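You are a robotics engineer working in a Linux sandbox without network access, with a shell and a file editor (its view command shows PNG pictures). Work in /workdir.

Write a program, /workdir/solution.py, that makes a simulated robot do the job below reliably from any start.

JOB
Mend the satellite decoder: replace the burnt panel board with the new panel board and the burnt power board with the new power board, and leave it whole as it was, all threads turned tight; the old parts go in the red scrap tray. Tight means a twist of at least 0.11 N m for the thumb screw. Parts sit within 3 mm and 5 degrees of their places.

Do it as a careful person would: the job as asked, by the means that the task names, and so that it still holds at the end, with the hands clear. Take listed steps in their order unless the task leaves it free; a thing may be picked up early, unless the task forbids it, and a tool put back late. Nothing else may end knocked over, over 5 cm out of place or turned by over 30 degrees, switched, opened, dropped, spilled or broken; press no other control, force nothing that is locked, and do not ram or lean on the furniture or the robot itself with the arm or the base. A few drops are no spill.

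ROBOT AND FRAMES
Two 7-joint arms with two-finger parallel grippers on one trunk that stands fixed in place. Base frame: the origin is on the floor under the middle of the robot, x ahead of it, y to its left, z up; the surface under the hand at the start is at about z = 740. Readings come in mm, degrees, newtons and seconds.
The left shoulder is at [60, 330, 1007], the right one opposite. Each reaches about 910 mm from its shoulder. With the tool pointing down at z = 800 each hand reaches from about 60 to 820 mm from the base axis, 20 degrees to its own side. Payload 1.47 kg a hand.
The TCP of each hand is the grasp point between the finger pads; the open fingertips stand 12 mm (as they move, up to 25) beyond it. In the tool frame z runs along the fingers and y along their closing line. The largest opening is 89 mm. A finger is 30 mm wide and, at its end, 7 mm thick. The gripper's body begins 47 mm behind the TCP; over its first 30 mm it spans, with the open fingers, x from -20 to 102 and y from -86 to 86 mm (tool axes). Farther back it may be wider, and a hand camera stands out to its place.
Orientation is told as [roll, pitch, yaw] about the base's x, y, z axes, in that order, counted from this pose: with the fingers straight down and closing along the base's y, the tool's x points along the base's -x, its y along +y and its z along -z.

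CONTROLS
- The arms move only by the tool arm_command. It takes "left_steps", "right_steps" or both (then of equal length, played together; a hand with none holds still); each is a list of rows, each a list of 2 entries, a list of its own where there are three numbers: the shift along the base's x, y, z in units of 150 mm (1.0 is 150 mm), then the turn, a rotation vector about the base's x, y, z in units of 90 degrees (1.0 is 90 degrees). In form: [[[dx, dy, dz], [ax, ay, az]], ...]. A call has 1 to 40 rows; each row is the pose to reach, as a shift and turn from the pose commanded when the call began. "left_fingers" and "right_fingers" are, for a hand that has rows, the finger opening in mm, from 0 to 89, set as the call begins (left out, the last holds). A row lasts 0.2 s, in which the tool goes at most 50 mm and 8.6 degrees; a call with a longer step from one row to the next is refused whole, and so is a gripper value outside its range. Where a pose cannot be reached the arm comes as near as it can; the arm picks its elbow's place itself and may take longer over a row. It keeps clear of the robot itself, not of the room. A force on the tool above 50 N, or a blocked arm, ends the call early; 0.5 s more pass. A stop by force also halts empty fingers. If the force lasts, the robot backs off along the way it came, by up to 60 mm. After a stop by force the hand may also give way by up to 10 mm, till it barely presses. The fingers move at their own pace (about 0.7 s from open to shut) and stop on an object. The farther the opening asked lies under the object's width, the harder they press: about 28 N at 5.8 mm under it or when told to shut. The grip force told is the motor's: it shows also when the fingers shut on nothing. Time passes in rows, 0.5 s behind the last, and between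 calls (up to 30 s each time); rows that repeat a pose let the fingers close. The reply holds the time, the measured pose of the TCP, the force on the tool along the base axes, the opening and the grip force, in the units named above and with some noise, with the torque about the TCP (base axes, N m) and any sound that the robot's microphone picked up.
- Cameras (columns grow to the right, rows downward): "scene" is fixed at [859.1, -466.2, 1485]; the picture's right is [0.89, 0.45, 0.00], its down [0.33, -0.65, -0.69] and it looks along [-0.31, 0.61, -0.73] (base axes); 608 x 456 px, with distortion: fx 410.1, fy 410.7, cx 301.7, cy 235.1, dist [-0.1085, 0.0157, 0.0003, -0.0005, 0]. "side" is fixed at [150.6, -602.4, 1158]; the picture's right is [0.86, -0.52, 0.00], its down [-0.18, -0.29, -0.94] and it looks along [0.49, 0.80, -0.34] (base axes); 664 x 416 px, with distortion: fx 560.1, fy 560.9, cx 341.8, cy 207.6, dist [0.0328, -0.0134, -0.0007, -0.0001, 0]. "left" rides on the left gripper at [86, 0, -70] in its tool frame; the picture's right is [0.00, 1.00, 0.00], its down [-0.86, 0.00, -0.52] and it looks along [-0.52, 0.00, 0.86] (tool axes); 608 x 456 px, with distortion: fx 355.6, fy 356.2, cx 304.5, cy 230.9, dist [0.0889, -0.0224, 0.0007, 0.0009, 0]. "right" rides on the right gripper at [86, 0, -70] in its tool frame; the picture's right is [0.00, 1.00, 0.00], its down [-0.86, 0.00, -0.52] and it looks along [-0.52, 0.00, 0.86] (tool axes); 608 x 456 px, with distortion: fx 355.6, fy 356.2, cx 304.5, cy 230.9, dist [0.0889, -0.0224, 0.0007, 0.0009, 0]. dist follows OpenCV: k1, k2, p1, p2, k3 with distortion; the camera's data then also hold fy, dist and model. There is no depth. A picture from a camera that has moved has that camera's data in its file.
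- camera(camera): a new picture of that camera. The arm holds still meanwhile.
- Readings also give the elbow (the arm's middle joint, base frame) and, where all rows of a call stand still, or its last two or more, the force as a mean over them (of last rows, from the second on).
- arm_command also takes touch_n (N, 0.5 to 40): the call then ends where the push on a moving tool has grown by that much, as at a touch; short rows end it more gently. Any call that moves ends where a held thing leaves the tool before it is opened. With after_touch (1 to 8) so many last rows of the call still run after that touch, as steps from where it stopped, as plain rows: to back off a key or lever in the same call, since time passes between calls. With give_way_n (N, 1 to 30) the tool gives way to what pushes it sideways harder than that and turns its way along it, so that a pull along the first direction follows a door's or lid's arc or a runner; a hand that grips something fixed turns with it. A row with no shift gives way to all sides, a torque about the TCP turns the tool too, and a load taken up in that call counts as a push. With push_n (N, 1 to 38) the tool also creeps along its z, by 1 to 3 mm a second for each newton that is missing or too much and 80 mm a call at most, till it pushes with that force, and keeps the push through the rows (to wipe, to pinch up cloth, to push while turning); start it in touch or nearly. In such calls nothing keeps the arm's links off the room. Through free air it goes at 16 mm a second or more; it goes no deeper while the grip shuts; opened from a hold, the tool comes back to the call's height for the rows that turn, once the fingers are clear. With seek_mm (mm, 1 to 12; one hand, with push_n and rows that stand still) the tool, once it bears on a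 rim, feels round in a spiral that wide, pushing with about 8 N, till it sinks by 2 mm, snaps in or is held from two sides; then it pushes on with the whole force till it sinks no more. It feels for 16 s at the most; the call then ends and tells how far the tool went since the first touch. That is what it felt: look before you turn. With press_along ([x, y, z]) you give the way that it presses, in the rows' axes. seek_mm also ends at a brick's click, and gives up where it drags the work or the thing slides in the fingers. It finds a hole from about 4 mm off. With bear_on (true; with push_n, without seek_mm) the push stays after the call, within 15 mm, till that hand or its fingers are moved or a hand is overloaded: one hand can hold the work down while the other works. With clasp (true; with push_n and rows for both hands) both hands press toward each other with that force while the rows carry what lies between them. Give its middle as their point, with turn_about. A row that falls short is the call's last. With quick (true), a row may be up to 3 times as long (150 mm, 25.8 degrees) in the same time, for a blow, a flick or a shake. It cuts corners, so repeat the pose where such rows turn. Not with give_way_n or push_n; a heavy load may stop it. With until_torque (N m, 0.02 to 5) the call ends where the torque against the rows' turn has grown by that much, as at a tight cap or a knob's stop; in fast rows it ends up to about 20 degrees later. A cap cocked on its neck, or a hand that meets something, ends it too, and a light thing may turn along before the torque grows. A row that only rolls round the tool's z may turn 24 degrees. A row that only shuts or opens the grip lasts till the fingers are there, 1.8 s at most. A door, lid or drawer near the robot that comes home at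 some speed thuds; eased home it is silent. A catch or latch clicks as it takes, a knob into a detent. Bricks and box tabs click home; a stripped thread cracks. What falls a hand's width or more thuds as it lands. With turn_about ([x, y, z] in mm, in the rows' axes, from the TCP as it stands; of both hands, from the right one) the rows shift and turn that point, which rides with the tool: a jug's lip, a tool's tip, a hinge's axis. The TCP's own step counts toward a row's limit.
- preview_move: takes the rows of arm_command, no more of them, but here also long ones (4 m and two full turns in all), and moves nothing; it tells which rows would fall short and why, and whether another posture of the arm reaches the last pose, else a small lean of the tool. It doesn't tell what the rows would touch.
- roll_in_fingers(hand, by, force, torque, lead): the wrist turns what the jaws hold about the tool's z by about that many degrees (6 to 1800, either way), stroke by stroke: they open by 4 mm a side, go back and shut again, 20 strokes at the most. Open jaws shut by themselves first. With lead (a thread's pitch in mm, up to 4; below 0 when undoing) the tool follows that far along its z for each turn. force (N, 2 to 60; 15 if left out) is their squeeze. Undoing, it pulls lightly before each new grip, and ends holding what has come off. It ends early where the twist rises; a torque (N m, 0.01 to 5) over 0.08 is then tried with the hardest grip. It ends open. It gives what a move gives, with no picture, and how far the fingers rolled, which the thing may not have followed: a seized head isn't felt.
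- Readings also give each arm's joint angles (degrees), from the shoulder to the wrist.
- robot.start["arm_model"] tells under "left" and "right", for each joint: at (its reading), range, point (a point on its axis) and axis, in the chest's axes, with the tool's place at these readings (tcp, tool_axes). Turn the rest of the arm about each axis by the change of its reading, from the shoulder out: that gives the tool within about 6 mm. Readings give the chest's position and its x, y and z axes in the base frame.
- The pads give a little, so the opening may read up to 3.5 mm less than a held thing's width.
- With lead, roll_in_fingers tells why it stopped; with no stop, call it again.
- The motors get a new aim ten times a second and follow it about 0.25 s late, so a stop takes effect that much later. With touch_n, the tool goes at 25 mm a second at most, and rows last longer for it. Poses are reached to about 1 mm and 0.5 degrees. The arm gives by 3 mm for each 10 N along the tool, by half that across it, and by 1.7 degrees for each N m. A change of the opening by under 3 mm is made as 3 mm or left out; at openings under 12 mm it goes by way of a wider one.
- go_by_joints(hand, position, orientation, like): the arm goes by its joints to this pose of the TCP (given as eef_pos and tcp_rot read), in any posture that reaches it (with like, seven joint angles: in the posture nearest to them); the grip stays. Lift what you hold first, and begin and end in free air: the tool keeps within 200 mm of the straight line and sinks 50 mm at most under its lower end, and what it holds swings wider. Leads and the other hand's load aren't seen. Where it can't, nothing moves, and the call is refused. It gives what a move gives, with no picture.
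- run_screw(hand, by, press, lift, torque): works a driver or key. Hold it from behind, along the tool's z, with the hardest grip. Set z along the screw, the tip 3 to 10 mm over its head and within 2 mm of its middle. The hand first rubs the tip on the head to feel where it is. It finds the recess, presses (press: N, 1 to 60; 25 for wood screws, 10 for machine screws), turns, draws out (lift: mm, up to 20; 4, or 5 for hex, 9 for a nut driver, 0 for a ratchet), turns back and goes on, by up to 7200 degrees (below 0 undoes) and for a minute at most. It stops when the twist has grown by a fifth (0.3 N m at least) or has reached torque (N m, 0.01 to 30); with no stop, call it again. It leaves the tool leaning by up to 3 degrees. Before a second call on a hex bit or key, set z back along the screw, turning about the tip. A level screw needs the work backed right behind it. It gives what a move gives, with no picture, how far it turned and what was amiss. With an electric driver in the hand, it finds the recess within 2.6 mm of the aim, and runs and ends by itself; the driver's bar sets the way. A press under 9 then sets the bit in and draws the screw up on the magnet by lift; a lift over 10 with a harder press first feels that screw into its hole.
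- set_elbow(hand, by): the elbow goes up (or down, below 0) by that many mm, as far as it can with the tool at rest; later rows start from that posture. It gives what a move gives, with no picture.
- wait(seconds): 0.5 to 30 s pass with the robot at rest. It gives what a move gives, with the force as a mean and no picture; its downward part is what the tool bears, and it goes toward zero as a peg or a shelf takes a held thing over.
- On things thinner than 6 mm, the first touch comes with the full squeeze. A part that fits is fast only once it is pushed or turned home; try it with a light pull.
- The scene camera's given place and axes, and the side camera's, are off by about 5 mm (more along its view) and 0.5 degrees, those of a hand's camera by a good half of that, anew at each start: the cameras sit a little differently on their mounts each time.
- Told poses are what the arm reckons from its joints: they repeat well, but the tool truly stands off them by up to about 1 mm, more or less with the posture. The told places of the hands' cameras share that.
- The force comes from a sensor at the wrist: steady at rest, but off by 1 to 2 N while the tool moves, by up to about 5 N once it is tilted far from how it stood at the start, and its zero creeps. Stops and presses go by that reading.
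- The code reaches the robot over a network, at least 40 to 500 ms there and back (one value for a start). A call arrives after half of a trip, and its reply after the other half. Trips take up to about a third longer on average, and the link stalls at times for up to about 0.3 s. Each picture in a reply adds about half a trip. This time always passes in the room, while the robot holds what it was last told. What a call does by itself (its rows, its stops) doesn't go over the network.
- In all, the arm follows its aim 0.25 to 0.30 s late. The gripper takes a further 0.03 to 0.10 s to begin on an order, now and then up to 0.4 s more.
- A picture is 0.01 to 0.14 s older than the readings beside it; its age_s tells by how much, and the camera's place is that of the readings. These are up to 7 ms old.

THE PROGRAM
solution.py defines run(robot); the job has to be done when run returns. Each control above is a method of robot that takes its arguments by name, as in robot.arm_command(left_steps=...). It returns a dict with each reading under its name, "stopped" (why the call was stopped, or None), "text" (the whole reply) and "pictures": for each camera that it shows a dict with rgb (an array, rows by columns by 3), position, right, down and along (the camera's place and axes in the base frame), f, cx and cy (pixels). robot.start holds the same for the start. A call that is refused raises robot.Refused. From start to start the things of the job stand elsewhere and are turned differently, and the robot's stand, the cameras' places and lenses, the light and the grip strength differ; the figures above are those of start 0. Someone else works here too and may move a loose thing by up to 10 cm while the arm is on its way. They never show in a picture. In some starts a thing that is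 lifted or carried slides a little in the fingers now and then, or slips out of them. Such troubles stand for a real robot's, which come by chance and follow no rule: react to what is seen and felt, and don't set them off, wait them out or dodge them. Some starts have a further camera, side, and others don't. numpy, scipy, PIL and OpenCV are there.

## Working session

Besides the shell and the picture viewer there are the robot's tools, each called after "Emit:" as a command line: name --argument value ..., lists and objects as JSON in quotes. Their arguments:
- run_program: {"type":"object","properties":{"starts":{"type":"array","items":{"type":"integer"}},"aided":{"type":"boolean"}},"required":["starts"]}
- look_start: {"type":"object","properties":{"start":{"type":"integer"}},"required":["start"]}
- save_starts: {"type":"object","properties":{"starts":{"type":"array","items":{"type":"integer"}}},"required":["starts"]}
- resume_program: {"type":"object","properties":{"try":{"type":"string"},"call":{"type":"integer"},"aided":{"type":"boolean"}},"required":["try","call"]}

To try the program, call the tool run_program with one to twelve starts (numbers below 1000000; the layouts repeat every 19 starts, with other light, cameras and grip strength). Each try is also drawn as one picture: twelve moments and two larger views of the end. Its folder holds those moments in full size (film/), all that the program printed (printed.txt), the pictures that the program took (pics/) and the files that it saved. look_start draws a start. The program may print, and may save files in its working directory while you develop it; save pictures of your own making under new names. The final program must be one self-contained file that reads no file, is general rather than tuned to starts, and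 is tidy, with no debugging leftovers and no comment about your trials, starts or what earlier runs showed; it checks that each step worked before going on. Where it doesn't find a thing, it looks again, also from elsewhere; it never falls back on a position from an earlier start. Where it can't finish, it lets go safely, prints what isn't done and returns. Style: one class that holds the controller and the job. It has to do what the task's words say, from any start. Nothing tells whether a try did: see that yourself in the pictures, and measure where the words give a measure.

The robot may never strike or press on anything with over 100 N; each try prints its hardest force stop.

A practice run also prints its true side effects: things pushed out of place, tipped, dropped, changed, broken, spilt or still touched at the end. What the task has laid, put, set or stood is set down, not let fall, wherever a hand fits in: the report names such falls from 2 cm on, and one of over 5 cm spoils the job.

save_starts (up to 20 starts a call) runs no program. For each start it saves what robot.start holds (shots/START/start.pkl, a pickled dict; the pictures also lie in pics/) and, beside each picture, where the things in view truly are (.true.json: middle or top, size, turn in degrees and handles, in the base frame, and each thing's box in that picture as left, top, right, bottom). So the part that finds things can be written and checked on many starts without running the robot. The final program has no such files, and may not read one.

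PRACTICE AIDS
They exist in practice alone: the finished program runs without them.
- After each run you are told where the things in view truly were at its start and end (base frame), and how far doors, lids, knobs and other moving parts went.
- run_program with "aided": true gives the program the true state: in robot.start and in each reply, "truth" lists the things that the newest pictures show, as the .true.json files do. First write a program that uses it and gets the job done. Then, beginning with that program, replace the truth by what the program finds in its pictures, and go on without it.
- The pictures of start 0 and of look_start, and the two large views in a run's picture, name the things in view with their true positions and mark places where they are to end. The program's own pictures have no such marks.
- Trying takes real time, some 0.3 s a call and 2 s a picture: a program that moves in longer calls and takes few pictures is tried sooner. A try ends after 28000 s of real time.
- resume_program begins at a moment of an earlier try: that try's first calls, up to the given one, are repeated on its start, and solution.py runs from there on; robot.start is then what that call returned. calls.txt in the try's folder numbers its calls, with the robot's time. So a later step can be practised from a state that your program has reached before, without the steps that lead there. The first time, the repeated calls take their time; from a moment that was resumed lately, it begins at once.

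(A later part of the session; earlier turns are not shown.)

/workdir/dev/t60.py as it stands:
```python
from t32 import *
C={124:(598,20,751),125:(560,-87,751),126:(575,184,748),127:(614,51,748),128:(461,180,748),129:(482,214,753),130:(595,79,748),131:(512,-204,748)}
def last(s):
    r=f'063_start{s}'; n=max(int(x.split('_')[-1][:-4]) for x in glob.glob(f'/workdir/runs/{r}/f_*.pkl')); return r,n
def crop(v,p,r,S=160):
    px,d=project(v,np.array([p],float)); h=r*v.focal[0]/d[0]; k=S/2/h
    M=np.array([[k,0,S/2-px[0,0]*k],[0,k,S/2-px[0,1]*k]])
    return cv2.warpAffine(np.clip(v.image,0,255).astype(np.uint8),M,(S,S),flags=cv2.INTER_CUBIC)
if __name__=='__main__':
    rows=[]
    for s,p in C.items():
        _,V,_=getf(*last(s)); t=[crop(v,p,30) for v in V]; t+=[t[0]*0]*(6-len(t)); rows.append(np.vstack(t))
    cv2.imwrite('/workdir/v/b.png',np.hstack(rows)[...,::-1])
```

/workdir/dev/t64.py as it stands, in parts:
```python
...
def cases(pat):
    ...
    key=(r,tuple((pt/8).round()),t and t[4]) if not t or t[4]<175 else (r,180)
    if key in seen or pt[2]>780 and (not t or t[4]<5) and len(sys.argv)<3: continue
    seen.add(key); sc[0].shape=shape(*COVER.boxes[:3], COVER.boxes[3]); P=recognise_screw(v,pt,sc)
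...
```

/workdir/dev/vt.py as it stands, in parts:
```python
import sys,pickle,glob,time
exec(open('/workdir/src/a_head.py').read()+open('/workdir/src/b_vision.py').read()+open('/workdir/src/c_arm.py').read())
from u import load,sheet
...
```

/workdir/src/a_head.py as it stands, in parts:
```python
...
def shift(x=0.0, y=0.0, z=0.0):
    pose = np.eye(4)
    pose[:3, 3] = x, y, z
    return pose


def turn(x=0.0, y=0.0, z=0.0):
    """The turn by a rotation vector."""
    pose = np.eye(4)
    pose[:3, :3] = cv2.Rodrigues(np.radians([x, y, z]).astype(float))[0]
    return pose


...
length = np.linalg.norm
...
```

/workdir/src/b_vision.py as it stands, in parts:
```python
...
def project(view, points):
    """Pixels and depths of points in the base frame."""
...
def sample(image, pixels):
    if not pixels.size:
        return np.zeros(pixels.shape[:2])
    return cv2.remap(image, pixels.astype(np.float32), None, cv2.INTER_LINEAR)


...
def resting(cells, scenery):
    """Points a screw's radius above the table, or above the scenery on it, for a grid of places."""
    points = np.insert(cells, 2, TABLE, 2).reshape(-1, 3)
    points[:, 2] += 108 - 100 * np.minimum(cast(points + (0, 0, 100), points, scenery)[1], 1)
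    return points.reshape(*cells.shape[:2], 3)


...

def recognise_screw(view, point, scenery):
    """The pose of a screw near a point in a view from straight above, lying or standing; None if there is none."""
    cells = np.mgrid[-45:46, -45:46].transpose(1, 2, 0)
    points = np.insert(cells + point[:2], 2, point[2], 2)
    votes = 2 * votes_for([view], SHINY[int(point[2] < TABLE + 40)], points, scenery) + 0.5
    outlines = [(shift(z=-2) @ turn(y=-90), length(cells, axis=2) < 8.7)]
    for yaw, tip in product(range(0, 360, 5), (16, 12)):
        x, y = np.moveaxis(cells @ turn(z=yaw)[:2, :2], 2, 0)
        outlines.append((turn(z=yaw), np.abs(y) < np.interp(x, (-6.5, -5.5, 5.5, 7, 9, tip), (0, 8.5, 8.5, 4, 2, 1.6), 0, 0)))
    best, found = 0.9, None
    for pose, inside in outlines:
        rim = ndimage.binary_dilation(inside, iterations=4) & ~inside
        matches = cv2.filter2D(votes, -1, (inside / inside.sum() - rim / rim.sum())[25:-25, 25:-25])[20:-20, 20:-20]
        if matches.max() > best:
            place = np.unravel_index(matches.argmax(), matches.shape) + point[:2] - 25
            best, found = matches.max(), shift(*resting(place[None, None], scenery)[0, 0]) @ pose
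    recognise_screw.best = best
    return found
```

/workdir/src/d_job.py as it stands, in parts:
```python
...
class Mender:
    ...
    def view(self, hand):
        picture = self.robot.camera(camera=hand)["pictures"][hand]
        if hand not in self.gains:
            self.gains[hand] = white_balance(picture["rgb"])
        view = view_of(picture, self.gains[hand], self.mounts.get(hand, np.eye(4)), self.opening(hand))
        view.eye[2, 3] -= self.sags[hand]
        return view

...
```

```bash
cd /workdir/dev && sed -i "s/if key in seen or pt\[2\]>780 and (not t or t\[4\]<5) and len(sys.argv)<3: continue/if key in seen or not eval(sys.argv[2]): continue/" t64.py && python t64.py '068_*' 't and t[4]>20 and (pt[2]>780 or (r[-3:],n) in (("124",138),("127",139),("128",135),("128",255),("130",96)))'; cd ..; dev/lg 068_start124 124 139 'swing|look>|rise|pic' | grep -v -E "T (new|link|burnt|red|scrap|dec|vent|con|fen)" | cut -c1-140; dev/lg 068_start127 133 140 'swing|look>|rise|pic' | grep -v -E "T (new|link|burnt|red|scrap|dec|vent|con|fen)" | cut -c1-140;  dev/lg 068_start130 95 102 'swing|look>|rise|pic' | grep -v -E "T (new|link|burnt|red|scrap|dec|vent|con|fen)" | cut -c1-140
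```

```text
 screw [ 432. -255. 748.] 1.61 (array([ 431., -254., 748.]), -60, 0)
 T thumb screw [(510, 78, 789, -90, 0), (433, -259, 748, 30, 90)]
131 t273 carry>move r 431.0 -253.9 793.8 | 0 0 120 F 0.2 0.8 -0.3 Tz -0.02 w 16.0 28 q 1 72 
 T thumb screw [(510, 78, 789, -90, 0), (433, -259, 774, 30, 90)]
132 t278 take_screw>carry r 513.1 -254.5 794.4 | 0 15 -90 F 0.3 0.7 -0.5 Tz -0.01 w 16.0 28 q 18 -102 
 T thumb screw [(510, 78, 789, -90, 0), (513, -245, 777, 172, 106)]
133 t280 set_down>lower r 513.0 -254.0 768.4 | 0 15 -90 F 0.3 0.8 0.0 Tz 0.0 w 16.0 28 q 18 -102 TOUCH
 T thumb screw [(510, 78, 789, -90, 0), (513, -245, 751, 172, 105)]
134 t281 let_go>set_fingers r 513.0 -254.0 768.4 | 0 15 -90 F 0.0 0.9 0.0 Tz 0.0 w 26.5 0 q 18 -102 
 T thumb screw [(510, 78, 789, -90, 0), (518, -242, 748, -180, 90)]
 T thumb screw [(510, 78, 789, -90, 0), (519, -242, 748, 179, 90)]
 screw [ 513. -249. 749.3] 1.45 (array([ 518., -247., 746.]), 0, 1)
!!!!! 138 RuntimeError('the screw has rolled away')
===== draw the hands clear 138
139 t287 clear_hands>set_fingers l 471.4 392.3 1106.7 | 0 18 45 F 0.7 -1.3 0.2 Tz -0.06 w 88.3 0 q -2 -148 
133 t276 take_screw>carry r 504.1 -298.9 793.0 | 0 15 -90 F 0.0 -0.2 0.0 Tz -0.01 w 15.6 28 q 15 -108 
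 T thumb screw [(510, 115, 789, -90, 0), (504, -289, 776, -134, 105)]
134 t278 set_down>lower r 504.3 -300.0 768.3 | 0 15 -90 F 0.2 -0.1 0.4 Tz 0.0 w 15.6 28 q 15 -109 TOUCH
 T thumb screw [(510, 115, 789, -90, 0), (504, -290, 751, -135, 104)]
135 t279 let_go>set_fingers r 504.3 -299.8 768.2 | 0 15 -90 F 0.2 0.1 0.4 Tz 0.01 w 27.2 0 q 15 -109 
 T thumb screw [(510, 115, 789, -90, 0), (504, -288, 748, -180, 90)]
 screw [ 504. -294. 749.3] 1.41 (array([ 505., -292., 748.]), -150, 0)
!!!!! 139 RuntimeError('the screw has rolled away')
===== draw the hands clear 139
140 t285 clear_hands>set_fingers l 472.5 392.5 1106.8 | 0 18 45 F -0.3 -0.3 -0.5 Tz 0.0 w 88.8 0 q -3 -148 
 screw [543. 75. 748.] 1.44 (array([540., 73., 748.]), 10, 0)
 T thumb screw [(561, 143, 748, 156, 90), (510, -117, 789, -90, 0)]
!!!!! 100 RuntimeError('the left hand has no proper hold of the thumb screw')
===== draw the hands clear 100
101 t261 clear_hands>set_fingers r 471.9 -392.2 1107.2 | 0 18 -45 F 0.4 0.3 0.4 Tz 0.02 w 88.8 0 q -12 -149 
102 t263 let_go>set_fingers l 549.7 74.6 766.7 | 0 0 -170 F 0.0 0.5 0.2 Tz 0.02 w 26.7 0 q 0 38 
```

View /workdir/v/e.png

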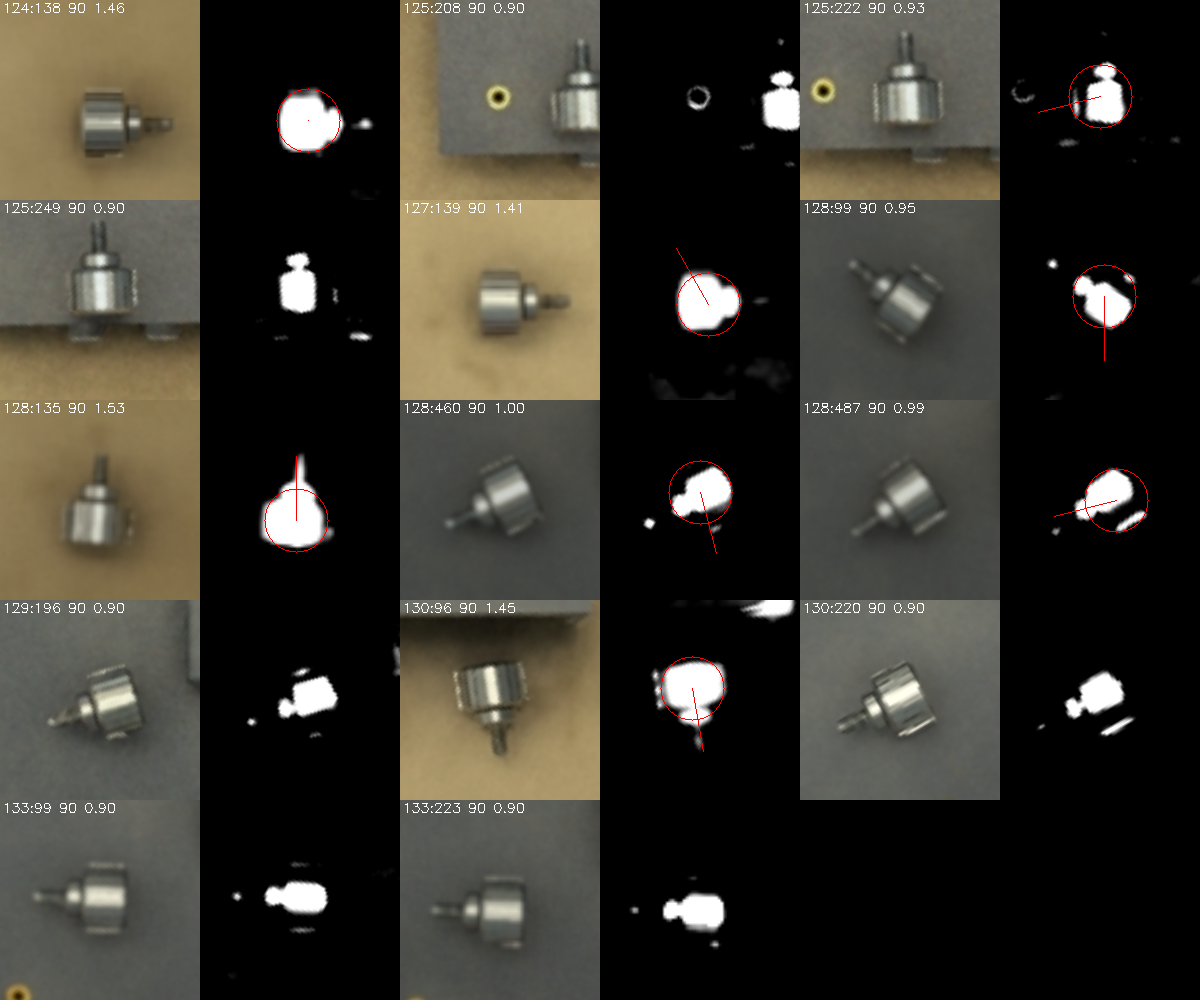

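```bash
cd /workdir && cat > /tmp/e.py <<'EOF'
from ed import *
s=open('/workdir/src/b_vision.py').read(); s=s[:s.index('def recognise_screw(')]+'''def screw_looks():
    """Poses of a screw, standing and lying, each with its outline and its shine from straight above, cell by mm."""
    cells = np.mgrid[-21:22, -21:22].transpose(1, 2, 0)
    yield shift(z=-2) @ turn(y=-90), np.clip(9.2 - length(cells, axis=2), 0, 1), length(cells, axis=2) < 7
    for yaw, tip in product(range(0, 360, 5), (17, 13)):
        x, y = np.moveaxis(cells @ turn(z=yaw)[:2, :2], 2, 0)
        radius = np.interp(x, (-6.2, -5.2, 5.2, 6.2, 9, 10, tip, tip + 1), (0, 8.3, 8.3, 4.5, 4.5, 2, 2, 0)) + 1e-6
        outline = np.clip(np.minimum(radius - np.abs(y) + 0.5, radius), 0, 1)
        yield turn(z=yaw), outline, np.exp(-(2 * y / radius) ** 2) * np.interp(x, (5, 6.2, 8, 11), (1, 0.3, 0.9, 0.2))


def recognise_screw(view, point, scenery):
    """The pose of a screw near a point in a view from straight above; None if there is none."""
    points = np.insert(np.mgrid[-45:46, -45:46].transpose(1, 2, 0) + point[:2], 2, point[2], 2)
    picture, best, found = sample(cv2.GaussianBlur(view.image, (0, 0), 0.8), project(view, points)[0]), 0.3, None

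    def total(values, weights):
        return cv2.filter2D(values.astype(float), -1, weights)[21:-21, 21:-21]

    for pose, outline, shine in screw_looks():
        window = 1.0 * ndimage.binary_dilation(outline, iterations=3)
        parts = [window, window * (outline - np.average(outline, weights=window)),
                 outline * (shine - np.average(shine, weights=outline))]
        mean, contrast, gleam = (total(picture, part / length(part)) for part in parts)
        spread = total(picture ** 2 + 60, window) - mean ** 2
        explained = (contrast ** 2 + gleam * np.abs(gleam)).sum(2) / spread.sum(2)
        if explained.max() > best:
            place = np.unravel_index(explained.argmax(), explained.shape) + point[:2] - 24
            best, found = explained.max(), shift(*resting(place[None, None], scenery)[0, 0]) @ pose
    recognise_screw.best = best
    return found
'''
open('/workdir/src/b_vision.py','w').write(s)
EOF
PYTHONPATH=$PYTHONPATH:/workdir/dev python /tmp/e.py && python build.py final && cd dev && cat > t66.py <<'EOF'
from t64 import *
seen=set(); R={}
for r,n,v,pt,sc,t in cases(sys.argv[1]):
    key=(r,tuple((pt/8).round()),t and t[4])
    if key in seen: continue
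    seen.add(key); t0=time.time(); P=recognise_screw(v,pt,sc); dt=time.time()-t0
    R.setdefault((None if t is None else 30*round(t[4]/30),'cover' if pt[2]>780 else 'table'),[]).append(f"{recognise_screw.best:.2f}"+('-' if P is None else 'S' if P[2,0]>.5 else 'L'))
for k,v in R.items(): print(k,*sorted(v))
print(dt)
EOF
python t66.py '06[78]_*'; python t64.py '068_*' 't and t[4]>20 and (pt[2]>780 or (r[-3:],n) in (("124",138),("127",139),("128",135),("128",255),("130",96)))'
```

```text
(0, 'cover') 0.94S 0.96S 0.97S 0.98S 0.98S 0.98S 0.98S 0.99S 0.99S 0.99S 0.99S 0.99S
(90, 'table') 0.35L 0.36L 0.39L 0.40L 0.42L 0.44L 0.45L 0.47L 0.47L 0.48L 0.48L 0.48L 0.50L 0.51L 0.51L 0.51L 0.52L 0.52L 0.53L 0.53L 0.53L 0.55L 0.55L 0.56L 0.56L 0.56L 0.59L 0.59L 0.60L 0.62L
(None, 'cover') 0.30- 0.30- 0.30- 0.30- 0.30- 0.30- 0.30- 0.30- 0.30- 0.30- 0.30- 0.30- 0.30- 0.30- 0.66L
(180, 'table') 0.86S 0.91S 0.91S 0.91S 0.92S 0.92S 0.93S 0.95S 0.95S 0.95S
(90, 'cover') 0.66L 0.69L 0.70L 0.70L 0.70L 0.74L 0.76L 0.77L 0.78L 0.79L
(None, 'table') 0.30- 0.30L 0.32L 0.33L 0.33L 0.36L 0.38L 0.38L 0.38L 0.38L 0.39L 0.41L 0.41L 0.42L
1.1600980758666992
```

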